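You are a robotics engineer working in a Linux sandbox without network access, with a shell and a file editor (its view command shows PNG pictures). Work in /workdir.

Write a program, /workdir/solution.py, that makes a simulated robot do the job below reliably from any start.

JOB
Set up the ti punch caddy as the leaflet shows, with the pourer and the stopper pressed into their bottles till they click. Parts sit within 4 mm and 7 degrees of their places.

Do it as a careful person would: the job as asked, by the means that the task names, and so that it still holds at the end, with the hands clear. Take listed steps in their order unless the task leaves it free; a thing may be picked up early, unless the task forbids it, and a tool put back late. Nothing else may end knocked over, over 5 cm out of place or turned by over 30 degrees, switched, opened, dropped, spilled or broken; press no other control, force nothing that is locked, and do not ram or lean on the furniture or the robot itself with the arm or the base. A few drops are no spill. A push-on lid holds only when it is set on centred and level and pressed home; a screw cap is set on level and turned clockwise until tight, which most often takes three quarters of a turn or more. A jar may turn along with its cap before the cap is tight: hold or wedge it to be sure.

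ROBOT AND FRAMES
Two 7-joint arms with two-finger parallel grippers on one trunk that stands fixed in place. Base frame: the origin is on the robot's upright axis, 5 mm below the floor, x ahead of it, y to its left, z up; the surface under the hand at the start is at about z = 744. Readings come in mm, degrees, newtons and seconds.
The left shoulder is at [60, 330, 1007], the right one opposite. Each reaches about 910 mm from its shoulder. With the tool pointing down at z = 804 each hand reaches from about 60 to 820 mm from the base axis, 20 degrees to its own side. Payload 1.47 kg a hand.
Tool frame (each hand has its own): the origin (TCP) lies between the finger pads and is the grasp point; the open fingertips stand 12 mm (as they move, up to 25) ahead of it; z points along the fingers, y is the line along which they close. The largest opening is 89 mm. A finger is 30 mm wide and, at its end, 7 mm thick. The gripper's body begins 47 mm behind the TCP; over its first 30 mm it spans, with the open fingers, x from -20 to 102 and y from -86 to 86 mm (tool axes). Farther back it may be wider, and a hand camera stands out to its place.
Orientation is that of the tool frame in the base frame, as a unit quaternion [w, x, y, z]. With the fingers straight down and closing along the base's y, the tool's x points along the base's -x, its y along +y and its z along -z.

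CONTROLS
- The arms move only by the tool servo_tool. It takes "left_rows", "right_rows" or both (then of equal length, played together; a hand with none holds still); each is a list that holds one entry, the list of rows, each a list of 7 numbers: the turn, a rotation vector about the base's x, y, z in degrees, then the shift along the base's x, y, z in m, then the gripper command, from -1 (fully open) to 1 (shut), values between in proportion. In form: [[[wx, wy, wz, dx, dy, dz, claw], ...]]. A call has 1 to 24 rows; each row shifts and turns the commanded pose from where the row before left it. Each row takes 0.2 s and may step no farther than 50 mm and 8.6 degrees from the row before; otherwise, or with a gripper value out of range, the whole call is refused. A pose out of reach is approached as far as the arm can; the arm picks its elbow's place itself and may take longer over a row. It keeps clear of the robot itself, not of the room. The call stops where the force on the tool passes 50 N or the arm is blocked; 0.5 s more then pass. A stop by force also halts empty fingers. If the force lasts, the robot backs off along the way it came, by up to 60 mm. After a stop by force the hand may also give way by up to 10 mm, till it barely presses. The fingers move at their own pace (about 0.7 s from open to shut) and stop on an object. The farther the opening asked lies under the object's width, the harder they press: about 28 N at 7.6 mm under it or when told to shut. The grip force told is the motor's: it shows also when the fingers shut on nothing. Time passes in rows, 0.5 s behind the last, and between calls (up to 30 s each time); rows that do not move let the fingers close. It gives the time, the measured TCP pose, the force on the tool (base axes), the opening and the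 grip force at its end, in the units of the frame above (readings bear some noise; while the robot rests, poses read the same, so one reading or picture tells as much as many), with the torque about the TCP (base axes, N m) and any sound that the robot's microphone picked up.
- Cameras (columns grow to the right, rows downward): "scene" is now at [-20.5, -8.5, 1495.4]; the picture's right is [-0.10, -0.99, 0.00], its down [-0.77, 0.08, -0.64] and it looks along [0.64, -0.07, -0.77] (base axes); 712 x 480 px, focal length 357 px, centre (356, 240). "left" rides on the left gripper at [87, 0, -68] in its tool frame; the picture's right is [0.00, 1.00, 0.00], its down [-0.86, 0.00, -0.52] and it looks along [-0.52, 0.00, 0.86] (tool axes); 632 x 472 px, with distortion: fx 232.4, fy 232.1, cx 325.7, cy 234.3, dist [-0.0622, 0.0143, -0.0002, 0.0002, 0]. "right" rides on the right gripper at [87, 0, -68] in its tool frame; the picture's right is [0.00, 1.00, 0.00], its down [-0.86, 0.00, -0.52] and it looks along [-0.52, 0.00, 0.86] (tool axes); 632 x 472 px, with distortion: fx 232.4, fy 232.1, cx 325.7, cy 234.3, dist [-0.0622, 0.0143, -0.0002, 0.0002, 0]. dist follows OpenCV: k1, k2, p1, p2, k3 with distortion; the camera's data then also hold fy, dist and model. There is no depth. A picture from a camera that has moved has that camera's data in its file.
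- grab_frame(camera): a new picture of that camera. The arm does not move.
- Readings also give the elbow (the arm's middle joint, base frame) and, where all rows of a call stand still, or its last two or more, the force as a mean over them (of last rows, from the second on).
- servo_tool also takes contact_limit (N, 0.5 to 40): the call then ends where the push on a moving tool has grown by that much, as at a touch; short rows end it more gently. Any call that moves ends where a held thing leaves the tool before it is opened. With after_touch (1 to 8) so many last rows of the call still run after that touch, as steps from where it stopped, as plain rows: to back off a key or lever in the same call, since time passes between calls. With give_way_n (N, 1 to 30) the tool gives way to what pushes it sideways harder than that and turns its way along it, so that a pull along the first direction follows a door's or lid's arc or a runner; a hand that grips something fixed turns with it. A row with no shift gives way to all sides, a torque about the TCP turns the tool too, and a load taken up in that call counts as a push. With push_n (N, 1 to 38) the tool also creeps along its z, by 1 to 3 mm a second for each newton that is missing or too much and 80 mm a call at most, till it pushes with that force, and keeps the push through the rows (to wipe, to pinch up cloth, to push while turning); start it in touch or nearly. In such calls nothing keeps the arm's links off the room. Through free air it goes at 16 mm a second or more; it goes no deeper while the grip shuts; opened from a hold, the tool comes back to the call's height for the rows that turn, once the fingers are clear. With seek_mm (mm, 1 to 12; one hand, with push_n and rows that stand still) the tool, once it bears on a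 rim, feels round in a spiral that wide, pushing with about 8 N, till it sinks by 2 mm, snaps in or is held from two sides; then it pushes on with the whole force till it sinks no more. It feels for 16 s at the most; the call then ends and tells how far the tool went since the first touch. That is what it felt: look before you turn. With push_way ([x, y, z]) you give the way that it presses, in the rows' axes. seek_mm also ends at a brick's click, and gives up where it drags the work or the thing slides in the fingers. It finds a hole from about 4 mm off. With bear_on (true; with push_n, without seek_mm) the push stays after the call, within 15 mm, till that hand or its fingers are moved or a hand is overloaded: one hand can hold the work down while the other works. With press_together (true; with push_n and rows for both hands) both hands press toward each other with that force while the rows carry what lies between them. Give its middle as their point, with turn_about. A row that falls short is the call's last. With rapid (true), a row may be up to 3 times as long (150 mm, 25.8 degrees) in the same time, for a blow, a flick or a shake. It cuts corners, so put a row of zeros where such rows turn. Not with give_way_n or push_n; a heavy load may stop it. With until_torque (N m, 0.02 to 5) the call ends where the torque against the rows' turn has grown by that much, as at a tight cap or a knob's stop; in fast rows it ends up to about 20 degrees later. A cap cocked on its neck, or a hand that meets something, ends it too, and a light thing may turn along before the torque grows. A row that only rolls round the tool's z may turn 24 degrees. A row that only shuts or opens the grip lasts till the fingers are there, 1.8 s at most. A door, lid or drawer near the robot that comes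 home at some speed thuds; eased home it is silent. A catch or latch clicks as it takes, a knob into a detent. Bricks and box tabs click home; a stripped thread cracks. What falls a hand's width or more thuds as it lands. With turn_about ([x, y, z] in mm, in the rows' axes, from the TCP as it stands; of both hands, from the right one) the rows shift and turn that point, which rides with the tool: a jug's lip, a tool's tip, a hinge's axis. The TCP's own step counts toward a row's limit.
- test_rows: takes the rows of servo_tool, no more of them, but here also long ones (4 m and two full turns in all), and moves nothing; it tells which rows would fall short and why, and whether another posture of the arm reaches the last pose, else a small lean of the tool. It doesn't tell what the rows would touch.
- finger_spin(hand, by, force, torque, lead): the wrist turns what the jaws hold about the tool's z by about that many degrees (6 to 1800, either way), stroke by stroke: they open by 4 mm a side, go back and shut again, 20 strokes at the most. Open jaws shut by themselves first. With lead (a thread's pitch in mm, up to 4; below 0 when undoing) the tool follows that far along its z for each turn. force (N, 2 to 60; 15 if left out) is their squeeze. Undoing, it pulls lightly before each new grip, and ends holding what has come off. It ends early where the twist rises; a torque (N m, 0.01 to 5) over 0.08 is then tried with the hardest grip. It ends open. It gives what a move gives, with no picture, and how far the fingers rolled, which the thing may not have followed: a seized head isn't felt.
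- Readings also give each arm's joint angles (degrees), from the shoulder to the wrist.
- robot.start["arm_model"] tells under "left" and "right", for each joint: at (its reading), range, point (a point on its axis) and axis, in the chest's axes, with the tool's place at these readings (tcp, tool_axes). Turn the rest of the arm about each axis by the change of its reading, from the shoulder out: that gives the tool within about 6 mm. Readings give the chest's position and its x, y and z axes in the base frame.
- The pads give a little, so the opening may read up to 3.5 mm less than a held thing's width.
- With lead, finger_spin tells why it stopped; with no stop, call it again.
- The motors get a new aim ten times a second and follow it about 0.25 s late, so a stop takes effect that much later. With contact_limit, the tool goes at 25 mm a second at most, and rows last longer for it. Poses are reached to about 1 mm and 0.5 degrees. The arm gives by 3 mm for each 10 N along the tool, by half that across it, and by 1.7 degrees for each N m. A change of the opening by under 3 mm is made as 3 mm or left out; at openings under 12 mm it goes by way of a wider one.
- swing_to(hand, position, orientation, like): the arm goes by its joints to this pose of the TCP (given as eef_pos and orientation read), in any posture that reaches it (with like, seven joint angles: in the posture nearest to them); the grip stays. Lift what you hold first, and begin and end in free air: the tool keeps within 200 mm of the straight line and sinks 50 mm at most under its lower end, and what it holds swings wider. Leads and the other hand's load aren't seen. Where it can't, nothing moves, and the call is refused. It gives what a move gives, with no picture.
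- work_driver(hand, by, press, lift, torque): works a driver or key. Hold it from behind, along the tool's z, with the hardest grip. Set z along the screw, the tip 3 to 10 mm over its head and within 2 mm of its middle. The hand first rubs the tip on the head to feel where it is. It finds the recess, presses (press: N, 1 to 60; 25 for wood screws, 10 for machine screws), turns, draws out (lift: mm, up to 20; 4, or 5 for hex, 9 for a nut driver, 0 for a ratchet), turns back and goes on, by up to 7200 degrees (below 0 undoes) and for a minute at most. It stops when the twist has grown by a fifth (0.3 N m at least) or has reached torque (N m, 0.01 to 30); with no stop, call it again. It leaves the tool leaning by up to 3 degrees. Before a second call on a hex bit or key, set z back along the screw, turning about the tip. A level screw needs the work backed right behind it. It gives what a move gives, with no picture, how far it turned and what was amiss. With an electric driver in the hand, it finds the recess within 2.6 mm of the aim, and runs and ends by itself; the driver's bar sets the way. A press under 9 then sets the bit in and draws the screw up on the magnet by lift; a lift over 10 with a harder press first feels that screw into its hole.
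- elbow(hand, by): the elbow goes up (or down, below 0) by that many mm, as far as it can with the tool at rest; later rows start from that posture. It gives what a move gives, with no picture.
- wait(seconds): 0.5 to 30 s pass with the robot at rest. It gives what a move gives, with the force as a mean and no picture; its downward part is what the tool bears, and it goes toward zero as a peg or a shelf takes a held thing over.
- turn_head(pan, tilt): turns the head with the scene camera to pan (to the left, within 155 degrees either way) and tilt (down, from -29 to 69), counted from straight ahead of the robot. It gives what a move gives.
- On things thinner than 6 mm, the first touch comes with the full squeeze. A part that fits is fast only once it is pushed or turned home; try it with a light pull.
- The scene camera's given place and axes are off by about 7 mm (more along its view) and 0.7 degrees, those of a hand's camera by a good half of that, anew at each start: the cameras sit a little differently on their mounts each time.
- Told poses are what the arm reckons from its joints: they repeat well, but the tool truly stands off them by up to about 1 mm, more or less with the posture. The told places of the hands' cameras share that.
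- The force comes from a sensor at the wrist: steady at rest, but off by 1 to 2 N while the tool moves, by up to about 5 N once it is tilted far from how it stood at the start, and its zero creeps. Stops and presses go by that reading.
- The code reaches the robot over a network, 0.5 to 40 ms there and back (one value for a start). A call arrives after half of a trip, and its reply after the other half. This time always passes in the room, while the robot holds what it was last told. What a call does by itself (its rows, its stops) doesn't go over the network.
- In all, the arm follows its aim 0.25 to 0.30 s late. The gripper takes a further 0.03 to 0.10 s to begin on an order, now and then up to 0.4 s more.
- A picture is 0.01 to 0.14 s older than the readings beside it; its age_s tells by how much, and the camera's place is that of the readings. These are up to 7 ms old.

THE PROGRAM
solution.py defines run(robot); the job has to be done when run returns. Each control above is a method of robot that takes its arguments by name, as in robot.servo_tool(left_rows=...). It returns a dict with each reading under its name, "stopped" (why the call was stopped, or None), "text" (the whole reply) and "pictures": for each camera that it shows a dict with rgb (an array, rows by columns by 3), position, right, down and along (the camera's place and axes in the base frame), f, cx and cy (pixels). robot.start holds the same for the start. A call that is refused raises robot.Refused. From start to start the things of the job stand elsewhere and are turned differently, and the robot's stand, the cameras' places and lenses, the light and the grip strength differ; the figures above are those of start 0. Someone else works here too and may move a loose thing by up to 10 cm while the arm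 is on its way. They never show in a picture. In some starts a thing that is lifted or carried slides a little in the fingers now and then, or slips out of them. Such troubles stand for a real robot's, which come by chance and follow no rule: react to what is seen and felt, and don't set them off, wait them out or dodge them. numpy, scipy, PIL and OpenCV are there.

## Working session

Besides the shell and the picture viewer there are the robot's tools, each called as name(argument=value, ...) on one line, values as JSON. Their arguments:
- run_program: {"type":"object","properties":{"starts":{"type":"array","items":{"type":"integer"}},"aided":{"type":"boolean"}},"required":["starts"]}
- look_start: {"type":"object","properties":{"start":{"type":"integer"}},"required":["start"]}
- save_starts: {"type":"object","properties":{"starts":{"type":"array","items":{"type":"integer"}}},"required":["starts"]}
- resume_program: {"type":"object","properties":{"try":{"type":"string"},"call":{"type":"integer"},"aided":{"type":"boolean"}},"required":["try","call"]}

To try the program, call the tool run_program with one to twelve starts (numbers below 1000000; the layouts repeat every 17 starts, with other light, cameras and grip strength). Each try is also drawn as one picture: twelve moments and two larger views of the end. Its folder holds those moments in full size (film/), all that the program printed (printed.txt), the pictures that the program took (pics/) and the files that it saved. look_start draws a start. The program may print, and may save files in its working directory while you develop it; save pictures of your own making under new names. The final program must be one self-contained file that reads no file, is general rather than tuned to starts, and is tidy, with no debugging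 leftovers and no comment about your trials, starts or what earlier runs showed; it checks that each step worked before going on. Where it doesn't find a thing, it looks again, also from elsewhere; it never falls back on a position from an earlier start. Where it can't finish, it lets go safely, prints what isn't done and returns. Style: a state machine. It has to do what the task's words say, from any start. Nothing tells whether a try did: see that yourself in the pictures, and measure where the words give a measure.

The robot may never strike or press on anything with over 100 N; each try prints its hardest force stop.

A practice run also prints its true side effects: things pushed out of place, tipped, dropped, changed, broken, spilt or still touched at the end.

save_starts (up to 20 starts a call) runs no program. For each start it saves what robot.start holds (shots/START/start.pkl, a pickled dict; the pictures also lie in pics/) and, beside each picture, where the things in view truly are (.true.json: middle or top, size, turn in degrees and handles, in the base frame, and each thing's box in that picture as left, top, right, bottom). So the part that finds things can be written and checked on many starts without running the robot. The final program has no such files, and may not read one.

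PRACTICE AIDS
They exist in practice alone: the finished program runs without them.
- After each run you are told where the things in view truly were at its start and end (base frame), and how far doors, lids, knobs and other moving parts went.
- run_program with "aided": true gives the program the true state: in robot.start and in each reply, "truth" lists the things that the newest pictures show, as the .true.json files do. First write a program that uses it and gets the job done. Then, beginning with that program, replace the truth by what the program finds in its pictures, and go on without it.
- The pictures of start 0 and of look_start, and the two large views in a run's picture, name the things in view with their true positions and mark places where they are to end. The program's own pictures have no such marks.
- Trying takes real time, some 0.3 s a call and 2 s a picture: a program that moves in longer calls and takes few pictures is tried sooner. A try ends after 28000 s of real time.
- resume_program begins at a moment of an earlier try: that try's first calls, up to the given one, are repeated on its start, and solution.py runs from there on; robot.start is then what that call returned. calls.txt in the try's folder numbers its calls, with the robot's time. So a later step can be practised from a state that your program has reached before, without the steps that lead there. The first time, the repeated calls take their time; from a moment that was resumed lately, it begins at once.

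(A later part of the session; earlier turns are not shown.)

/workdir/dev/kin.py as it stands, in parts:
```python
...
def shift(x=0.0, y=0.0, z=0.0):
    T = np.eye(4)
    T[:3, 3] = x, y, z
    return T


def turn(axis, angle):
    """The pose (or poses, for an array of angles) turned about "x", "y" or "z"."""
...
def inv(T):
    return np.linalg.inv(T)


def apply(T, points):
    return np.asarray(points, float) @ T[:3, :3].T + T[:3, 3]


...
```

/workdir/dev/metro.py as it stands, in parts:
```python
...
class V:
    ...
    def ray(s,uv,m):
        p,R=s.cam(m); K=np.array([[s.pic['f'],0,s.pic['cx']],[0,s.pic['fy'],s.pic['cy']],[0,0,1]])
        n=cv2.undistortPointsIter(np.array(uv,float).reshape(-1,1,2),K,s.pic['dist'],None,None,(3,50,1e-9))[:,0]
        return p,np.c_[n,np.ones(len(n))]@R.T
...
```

View /tmp/a.png

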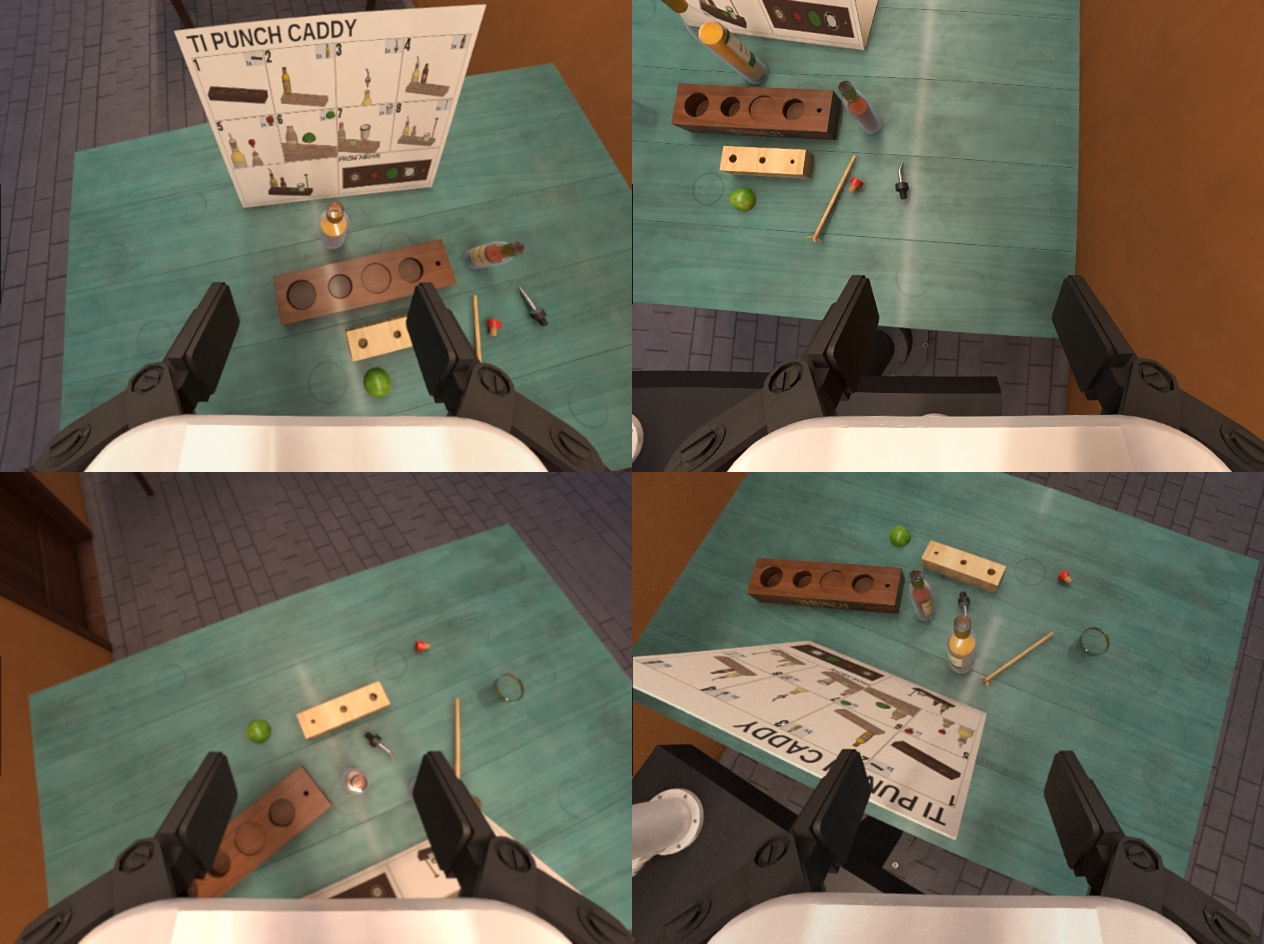

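```bash
cd /workdir; cat > dev/c1.py <<'E'
from metro import *
import glob
from kin import *
rows={}
for f in sorted(glob.glob('../runs/01[12]_start*/log.pkl')):
    L,T=pickle.load(open(f,'rb')); tz=T['punch caddy']['foot_top_z'][0]; out=[]
    for h,r,pic in L:
        im=pic['rgb'].astype(float); m=(im[...,1]>1.12*im[...,0])&(im[...,1]>im[...,2]*.97)&(im[...,1]>40)
        out.append(np.median(im[m],0))
    out=np.array(out); a=np.log(out[:,0]/out[:,1]); b=np.log(out[:,2]/out[:,1])
    print(f.split('/')[2][4:],'G',out[:,1].astype(int),'a',(100*a).astype(int),'b',(100*b).astype(int), T['leaflet']['centre'] if 'leaflet' in T else None,T['leaflet']['yaw'] if 'leaflet' in T else None)
L,T=pickle.load(open('../runs/011_start5/log.pkl','rb')); h,r,pic=L[2]
v=V(('',h,(np.array(r[h+'_eef_pos']),None),89,pic)); t=T['leaflet']; F=shift(*t['centre'][:2],t['foot_top_z'][0])@turn('z',t['yaw'])
p,d=v.ray([[174,30],[486,5],[243,207],[432,187]],np.zeros(6))
for k,z in enumerate((265,265,2,2)): print(apply(inv(F),p+d[k]*(F[2,3]+z-p[2])/d[k][2]))
d0=pickle.load(open('../shots/16/start.pkl','rb')); v=V(('','left',(np.array(d0['left_eef_pos']),None),89,d0['pictures']['left'])); F=shift(447,67,741)@turn('z',96)
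p,d=v.ray([[283,75],[304,214],[182,156],[221,95]],np.zeros(6))
for k,z in enumerate((2,2,263,2)): print(apply(inv(F),p+d[k]*(F[2,3]+z-p[2])/d[k][2]))
E
cd dev; python3 c1.py
```

```text
start0 G [126 120 129 123 113 107 119 100] a [-24 -24 -26 -26 -26 -26 -27 -26] b [-10 -10 -11 -10 -12 -12 -11 -11] [997.0, -98.0, 877.0] -87.0
start1 G [103  88  90 109 118 127 114 110] a [-25 -25 -22 -22 -18 -19 -19 -21] b [-11 -10 -13 -11 -13 -14 -14 -12] [918.0, 445.0, 873.0] -83.0
start2 G [144 134 147 142 142 136 124 121] a [-24 -23 -23 -22 -20 -17 -23 -24] b [ -9  -9 -10  -8  -8  -8  -9  -9] None None
start3 G [116 104 110 108 119 123 122 115] a [-19 -19 -20 -21 -20 -17 -25 -23] b [-16 -15 -17 -17 -18 -18 -15 -14] [971.0, 32.0, 874.0] -90.0
start4 G [108 114 106 100 109 107  97 101] a [-19 -19 -20 -21 -20 -18 -25 -23] b [-16 -16 -16 -16 -12 -12 -10 -11] [981.0, 158.0, 865.0] -89.0
start5 G [122 115 115 116 123 115 119 116] a [-21 -20 -23 -24 -21 -20 -25 -23] b [-15 -13 -14 -13 -14 -15 -13 -14] [1024.0, 19.0, 878.0] -100.0
start6 G [113 122 115 105 120 110 108 113] a [-19 -17 -22 -22 -20 -18 -23 -22] b [-13 -13 -17 -14 -20 -21 -17 -18] [967.0, -19.0, 875.0] -89.0
start7 G [132 116 121 113 128 120 126 122] a [-18 -17 -20 -20 -20 -18 -24 -21] b [-14 -14 -16 -15 -15 -15 -14 -14] [930.0, -63.0, 863.0] -96.0
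start8 G [130 132 125 119 129 125 117 128] a [-23 -22 -24 -23 -24 -22 -29 -28] b [-15 -15 -17 -16 -15 -15 -13 -13] [948.0, 118.0, 876.0] -79.0
start10 G [123 101 101 117 106  93 109 118] a [-22 -22 -27 -27 -29 -28 -29 -28] b [ -9  -9 -10  -8  -9 -11  -8  -8] [1009.0, -138.0, 879.0] -90.0
start11 G [119 124 112 117 137 124 121 110] a [-20 -18 -22 -22 -19 -16 -20 -17] b [-15 -14 -15 -14 -14 -14 -14 -13] [950.0, 69.0, 866.0] -92.0
start12 G [133 137 130 136 151 144 139 133] a [-24 -24 -24 -23 -19 -16 -22 -22] b [-15 -15 -15 -15 -17 -16 -17 -17] [980.0, 198.0, 874.0] -84.0
start13 G [108 122 110 110  99 108  96 115] a [-22 -20 -24 -24 -26 -22 -28 -25] b [-16 -15 -16 -15 -15 -16 -15 -14] [935.0, 20.0, 871.0] -94.0
start14 G [114 120 110 121 112 107 111 111] a [-21 -20 -23 -24 -27 -26 -30 -27] b [-15 -12 -15 -14 -15 -17 -13 -14] [1021.0, -44.0, 876.0] -99.0
start15 G [128 133 127 129 143 134 137 127] a [-22 -19 -26 -26 -28 -27 -29 -26] b [-14 -13 -15 -14 -13 -14 -12 -12] [970.0, -205.0, 867.0] -96.0
start16 G [117 110 121 116 108 113 108 107] a [-19 -20 -21 -21 -23 -22 -25 -25] b [-17 -16 -15 -15 -12 -13 -11 -11] [447.0, 67.0, 873.0] 96.0
start33 G [ 86  97  94  94 126 115 109 117] a [-22 -21 -23 -21 -25 -25 -27 -27] b [-19 -19 -14 -16 -14 -14 -13 -12] [448.0, 65.0, 874.0] 96.0
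start9 G [123 118 107 125 104  98 103 105] a [-24 -23 -29 -29 -24 -21 -27 -27] b [-12 -11 -11 -10 -14 -15 -13 -14] [988.0, 39.0, 876.0] -89.0
[-208.6    44.98  265.  ]
[200.81  43.39 265.  ]
[-212.01  -98.12    2.  ]
[ 208.3 -100.7    2. ]
[209.12  97.11   2.  ]
[206.97 -96.64   2.  ]
[207.62  55.95 263.  ]
[125.   84.9   2. ]
```

```bash
cd /workdir && ls -la . src dev
```

```text
.:
total 44
drwxr-xr-x  8 agent agent 4096 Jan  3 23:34 .
drwxr-xr-x 22 root  root  4096 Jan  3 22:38 ..
drwxr-xr-x  2 agent agent 4096 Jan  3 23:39 dev
drwxr-xr-x  2 agent agent 4096 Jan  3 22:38 pics
drwxr-xr-x 28 agent agent 4096 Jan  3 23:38 runs
drwxr-xr-x 25 agent agent 4096 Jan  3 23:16 shots
-rw-r--r--  1 agent agent 7698 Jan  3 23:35 solution.py
drwxr-xr-x  2 agent agent 4096 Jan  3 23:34 src
drwxr-xr-x  3 agent agent 4096 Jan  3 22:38 start0

dev:
total 64
drwxr-xr-x 2 agent agent 4096 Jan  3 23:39 .
drwxr-xr-x 8 agent agent 4096 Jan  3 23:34 ..
-rw-r--r-- 1 agent agent 1896 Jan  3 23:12 base0.py
-rw-r--r-- 1 agent agent 2333 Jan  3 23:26 base1.py
-rw-r--r-- 1 agent agent 1321 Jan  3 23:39 c1.py
-rw-r--r-- 1 agent agent 6390 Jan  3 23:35 kin.py
-rw-r--r-- 1 agent agent  964 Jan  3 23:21 m1.py
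-rw-r--r-- 1 agent agent 2097 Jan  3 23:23 m2.py
-rw-r--r-- 1 agent agent 3940 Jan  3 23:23 m3.py
-rw-r--r-- 1 agent agent  923 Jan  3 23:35 m4.py
-rw-r--r-- 1 agent agent 4584 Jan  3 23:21 metro.py
-rw-r--r-- 1 agent agent  757 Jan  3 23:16 tr.py
-rw-r--r-- 1 agent agent  440 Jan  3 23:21 x6.npy
-rw-r--r-- 1 agent agent 1272 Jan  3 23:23 x6b.npy

src:
total 16
drwxr-xr-x 2 agent agent 4096 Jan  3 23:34 .
drwxr-xr-x 8 agent agent 4096 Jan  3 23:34 ..
-rw-r--r-- 1 agent agent 2326 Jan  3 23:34 10_base.py
-rw-r--r-- 1 agent agent 4064 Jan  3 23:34 20_kin.py
```

```bash
cd /workdir && cat src/10_base.py src/20_kin.py && cat solution.py | tail -120
```

```text
import itertools
from dataclasses import dataclass, field

import cv2
import numpy as np
from scipy.spatial.transform import Rotation

HANDS = ("left", "right")
UP = np.array([0.0, 0.0, 1.0])


# ---------------------------------------------------------------- geometry
# Lengths are in mm and angles in degrees. A pose is a 4 x 4 matrix.

def unit(v):
    v = np.asarray(v, float)
    return v / np.maximum(np.linalg.norm(v, axis=-1, keepdims=True), 1e-12)


def dot(a, b):
    return (a * b).sum(-1)


def wrap(angle, period=360.0):
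    return (angle + period / 2) % period - period / 2


def shift(x=0.0, y=0.0, z=0.0):
    T = np.eye(4)
    T[:3, 3] = x, y, z
    return T


def turn(axis, angle):
    """The pose (or poses, for an array of angles) turned about "x", "y" or "z"."""
    a = np.radians(angle)
    i, j = {"x": (1, 2), "y": (2, 0), "z": (0, 1)}[axis]
    T = np.zeros(np.shape(a) + (4, 4)) + np.eye(4)
    T[..., i, i] = T[..., j, j] = np.cos(a)
    T[..., j, i] = np.sin(a)
    T[..., i, j] = -np.sin(a)
    return T


def inv(T):
    return np.linalg.inv(T)


def apply(T, points):
    return np.asarray(points, float) @ T[:3, :3].T + T[:3, 3]


def nudged(T, step):
    """T shifted by step[:3] and turned about its own origin by step[3:], in outer axes."""
    out = T.copy()
    out[:3, :3] = cv2.Rodrigues(np.radians(np.asarray(step[3:], float)))[0] @ T[:3, :3]
    out[:3, 3] += step[:3]
    return out


def difference(A, B):
    """The step for which nudged(A, step) is B."""
    spin = Rotation.from_matrix(B[:3, :3] @ A[:3, :3].T).as_rotvec(degrees=True)
    return np.r_[B[:3, 3] - A[:3, 3], spin]


def heading(v):
    return float(np.degrees(np.arctan2(v[1], v[0])))


def lean(T):
    """How far the z axis of a pose is from upright."""
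    return np.degrees(np.arccos(np.clip(T[..., 2, 2], -1, 1)))


def pointing(azimuth, tilt):
    """Tool attitude: fingers `tilt` from straight down toward `azimuth`, camera on top."""
    return turn("z", azimuth) @ turn("y", -tilt) @ turn("x", 180)


def ring(radius, z, count, x=0.0):
    a = np.arange(count) * 2 * np.pi / count
    return np.c_[x + radius * np.cos(a), radius * np.sin(a), np.full(count, float(z))]


def line(a, b, count, trim=0.0):
    return np.asarray(a, float) + np.linspace(trim, 1 - trim, count)[:, None] * np.subtract(b, a)


# -------------------------------------------------------------- kinematics

class Kinematics:
    """One arm. With all joints at zero it points straight up from its shoulder."""

    LINKS = np.array([[0, 0, 0], [0, 0, 0], [0, 0, 293], [52.5, 0, 0],
                      [-77.5, 0, 342.5], [0, 0, 0], [-76, 0, 97]])
    TOOL = shift(z=149.8) @ turn("z", 180)

    def __init__(self, model, chest):
        self.shoulder = np.add(chest, model["point"][0])
        self.signs = np.where(np.arange(7) % 2, 1.0, np.sign(model["axis"][0][2]))
        self.low, self.high = np.array(model["range"], float).T

    def frames(self, q):
        """Poses of the seven links and the tool, for postures q of shape (..., 7)."""
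        q = np.asarray(q, float) * self.signs
        T, out = shift(*self.shoulder), []
        for k, link in enumerate(self.LINKS):
            T = T @ shift(*link) @ turn("zy"[k % 2], q[..., k])
            out.append(T)
        return np.stack(out + [T @ self.TOOL], axis=-3)

    def tool(self, q):
        return self.frames(q)[..., 7, :, :]

    def slack(self, q):
        """Degrees left to the nearest joint stop."""
        return np.minimum(q - self.low, self.high - q).min(-1)

    def postures(self, T):
        """The elbow-up postures that put the tool at T, and how awkward each is."""
        upper, fore = self.LINKS[2] + self.LINKS[3], self.LINKS[4]
        a, b = np.linalg.norm(upper), np.linalg.norm(fore)
        rake_a, rake_b = np.arctan2(upper[0], upper[2]), np.arctan2(-fore[0], fore[2])
        q7 = np.tile(np.arange(-168.0, 169.0, 1.5), 2)
        side = np.repeat([1.0, -1.0], len(q7) // 2)
        F6 = T @ inv(self.TOOL) @ turn("z", -q7) @ shift(*-self.LINKS[6])
        span = F6[:, :3, 3] - self.shoulder
        d = np.linalg.norm(span, axis=1)
        with np.errstate(invalid="ignore", divide="ignore"):
            q4 = np.arccos((d * d - a * a - b * b) / (2 * a * b)) + rake_a + rake_b
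            cone = np.arccos((d * d + b * b - a * a) / (2 * d * b)) + rake_b
            u, v = dot(span, F6[:, :3, 2]) / d, -dot(span, F6[:, :3, 0]) / d
            q6 = np.arctan2(v, u) + side * np.arccos(np.cos(cone) / np.hypot(u, v))
        ok = np.isfinite(q4 + q6)
        q4, q6, q7, span = np.degrees(q4[ok]), wrap(np.degrees(q6[ok])), q7[ok], span[ok]
        F5 = (F6[ok] @ turn("y", -q6))[:, :3, :3]
        forearm = F5[:, :, 2]
        hinge = unit(np.cross(span, forearm))
        q5 = np.arctan2(dot(hinge, F5[:, :, 0]), dot(hinge, F5[:, :, 1]))
        F4 = np.stack([np.cross(hinge, forearm), hinge, forearm], axis=2)
        F3 = F4 @ turn("y", -q4)[:, :3, :3]
        s = np.where(F3[:, 2, 0] <= 0, 1.0, -1.0)
        q1 = np.arctan2(s * F3[:, 1, 2], s * F3[:, 0, 2])
        q2 = s * np.arccos(np.clip(F3[:, 2, 2], -1, 1))
        q3 = np.arctan2(s * F3[:, 2, 1], -s * F3[:, 2, 0])
        q = np.c_[np.degrees([q1, q2, q3]).T, q4, np.degrees(q5), q6, q7] * self.signs
        swivel = np.degrees(np.arccos(np.clip(dot(hinge, unit(np.cross(UP, span))), -1, 1)))
        slack = self.slack(q)
        awkward = ((swivel / 45) ** 2 + (q[:, 4] / 130) ** 2 + (q7 / 150) ** 2
                   + (np.maximum(25 - slack, 0) / 12) ** 2 + (np.maximum(50 - q4, 0) / 15) ** 2)
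        ok = (slack > 6) & (swivel < 75) & (q4 < 158) & (q6 < 135)
        return q[ok], awkward[ok]

    def settle(self, q, T):
        """The posture nearest to q that puts the tool at T, or None."""
        q = np.array(q, float)
        scale = np.array([1, 1, 1, 4, 4, 4.0])
        for _ in range(30):
            F = self.frames(q)
            error = difference(F[7], T) * scale
            if np.abs(error).max() < 0.1:
                return q if self.slack(q) > 3 else None
            axes = np.array([F[k, :3, 2 - k % 2] for k in range(7)]) * self.signs[:, None]
            J = (np.c_[np.radians(np.cross(axes, F[7, :3, 3] - F[:7, :3, 3])), axes] * scale).T
            step = J.T @ np.linalg.solve(J @ J.T + 0.003 * np.eye(6), error)
            q += step * min(1.0, 12 / np.abs(step).max())
        return None




def pointing(azimuth, tilt):
    """Tool attitude: fingers `tilt` from straight down toward `azimuth`, camera on top."""
    return turn("z", azimuth) @ turn("y", -tilt) @ turn("x", 180)


def ring(radius, z, count, x=0.0):
    a = np.arange(count) * 2 * np.pi / count
    return np.c_[x + radius * np.cos(a), radius * np.sin(a), np.full(count, float(z))]


def line(a, b, count, trim=0.0):
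    return np.asarray(a, float) + np.linspace(trim, 1 - trim, count)[:, None] * np.subtract(b, a)


# -------------------------------------------------------------- kinematics

class Kinematics:
    """One arm. With all joints at zero it points straight up from its shoulder."""

    LINKS = np.array([[0, 0, 0], [0, 0, 0], [0, 0, 293], [52.5, 0, 0],
                      [-77.5, 0, 342.5], [0, 0, 0], [-76, 0, 97]])
    TOOL = shift(z=149.8) @ turn("z", 180)

    def __init__(self, model, chest):
        self.shoulder = np.add(chest, model["point"][0])
        self.signs = np.where(np.arange(7) % 2, 1.0, np.sign(model["axis"][0][2]))
        self.low, self.high = np.array(model["range"], float).T

    def frames(self, q):
        """Poses of the seven links and the tool, for postures q of shape (..., 7)."""
        q = np.asarray(q, float) * self.signs
        T, out = shift(*self.shoulder), []
        for k, link in enumerate(self.LINKS):
            T = T @ shift(*link) @ turn("zy"[k % 2], q[..., k])
            out.append(T)
        return np.stack(out + [T @ self.TOOL], axis=-3)

    def tool(self, q):
        return self.frames(q)[..., 7, :, :]

    def slack(self, q):
        """Degrees left to the nearest joint stop."""
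        return np.minimum(q - self.low, self.high - q).min(-1)

    def postures(self, T):
        """The elbow-up postures that put the tool at T, and how awkward each is."""
        upper, fore = self.LINKS[2] + self.LINKS[3], self.LINKS[4]
        a, b = np.linalg.norm(upper), np.linalg.norm(fore)
        rake_a, rake_b = np.arctan2(upper[0], upper[2]), np.arctan2(-fore[0], fore[2])
        q7 = np.tile(np.arange(-168.0, 169.0, 1.5), 2)
        side = np.repeat([1.0, -1.0], len(q7) // 2)
        F6 = T @ inv(self.TOOL) @ turn("z", -q7) @ shift(*-self.LINKS[6])
        span = F6[:, :3, 3] - self.shoulder
        d = np.linalg.norm(span, axis=1)
        with np.errstate(invalid="ignore", divide="ignore"):
            q4 = np.arccos((d * d - a * a - b * b) / (2 * a * b)) + rake_a + rake_b
            cone = np.arccos((d * d + b * b - a * a) / (2 * d * b)) + rake_b
            u, v = dot(span, F6[:, :3, 2]) / d, -dot(span, F6[:, :3, 0]) / d
            q6 = np.arctan2(v, u) + side * np.arccos(np.cos(cone) / np.hypot(u, v))
        ok = np.isfinite(q4 + q6)
        q4, q6, q7, span = np.degrees(q4[ok]), wrap(np.degrees(q6[ok])), q7[ok], span[ok]
        F5 = (F6[ok] @ turn("y", -q6))[:, :3, :3]
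        forearm = F5[:, :, 2]
        hinge = unit(np.cross(span, forearm))
        q5 = np.arctan2(dot(hinge, F5[:, :, 0]), dot(hinge, F5[:, :, 1]))
        F4 = np.stack([np.cross(hinge, forearm), hinge, forearm], axis=2)
        F3 = F4 @ turn("y", -q4)[:, :3, :3]
        s = np.where(F3[:, 2, 0] <= 0, 1.0, -1.0)
        q1 = np.arctan2(s * F3[:, 1, 2], s * F3[:, 0, 2])
        q2 = s * np.arccos(np.clip(F3[:, 2, 2], -1, 1))
        q3 = np.arctan2(s * F3[:, 2, 1], -s * F3[:, 2, 0])
        q = np.c_[np.degrees([q1, q2, q3]).T, q4, np.degrees(q5), q6, q7] * self.signs
        swivel = np.degrees(np.arccos(np.clip(dot(hinge, unit(np.cross(UP, span))), -1, 1)))
        slack = self.slack(q)
        awkward = ((swivel / 45) ** 2 + (q[:, 4] / 130) ** 2 + (q7 / 150) ** 2
                   + (np.maximum(25 - slack, 0) / 12) ** 2 + (np.maximum(50 - q4, 0) / 15) ** 2)
        ok = (slack > 6) & (swivel < 75) & (q4 < 158) & (q6 < 135)
        return q[ok], awkward[ok]

    def settle(self, q, T):
        """The posture nearest to q that puts the tool at T, or None."""
        q = np.array(q, float)
        scale = np.array([1, 1, 1, 4, 4, 4.0])
        for _ in range(30):
            F = self.frames(q)
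            error = difference(F[7], T) * scale
            if np.abs(error).max() < 0.1:
                return q if self.slack(q) > 3 else None
            axes = np.array([F[k, :3, 2 - k % 2] for k in range(7)]) * self.signs[:, None]
            J = (np.c_[np.radians(np.cross(axes, F[7, :3, 3] - F[:7, :3, 3])), axes] * scale).T
            step = J.T @ np.linalg.solve(J @ J.T + 0.003 * np.eye(6), error)
            q += step * min(1.0, 12 / np.abs(step).max())
        return None


import pickle
def run(robot):
    K={h:Kinematics(robot.start['arm_model'][h],robot.start['chest position']) for h in HANDS}
    st={'r':robot.start}; log=[]; truth={}
    def swing(h,T):
        Q,c=K[h].postures(T); q=Q[np.argmin(c)]
        o=Rotation.from_matrix(T[:3,:3]).as_quat()
        st['r']=robot.swing_to(hand=h,position=T[:3,3].tolist(),orientation=[o[3],*o[:3]],like=q.tolist())
    def pic(h):
        r=robot.grab_frame(camera=h); truth.update({t['name']:t for t in r['truth']})
        log.append((h,{k:v for k,v in st['r'].items() if k not in('pictures','truth')},r['pictures'][h]))
    st['r']=robot.servo_tool(**{h+'_rows':[[[0,0,0,0,0,(1110-robot.start[h+'_eef_pos'][2])/4000,-1]]*4] for h in HANDS})
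    S={'left':1,'right':-1}
    for h in sorted(HANDS,key=lambda h:-S[h]*robot.start[h+'_eef_pos'][1]):
        d=S[h]*380-st['r'][h+'_eef_pos'][1]
        st['r']=robot.servo_tool(**{h+'_rows':[[[0,0,0,0,d/12000,0,-1]]*12]})
    for h in HANDS: swing(h,shift(420,S[h]*380,1110)@pointing(0,35))
    for h in HANDS:
        s=S[h]; pic(h)
        for x,y,az,t in((660,430,10,40),(730,130,-17,45),(470,120,-28,40)):
            swing(h,shift(x,s*y,1110)@pointing(s*az,t)); pic(h)
        swing(h,shift(420,S[h]*380,1110)@pointing(0,35))
    pickle.dump((log,truth),open('log.pkl','wb'))
```

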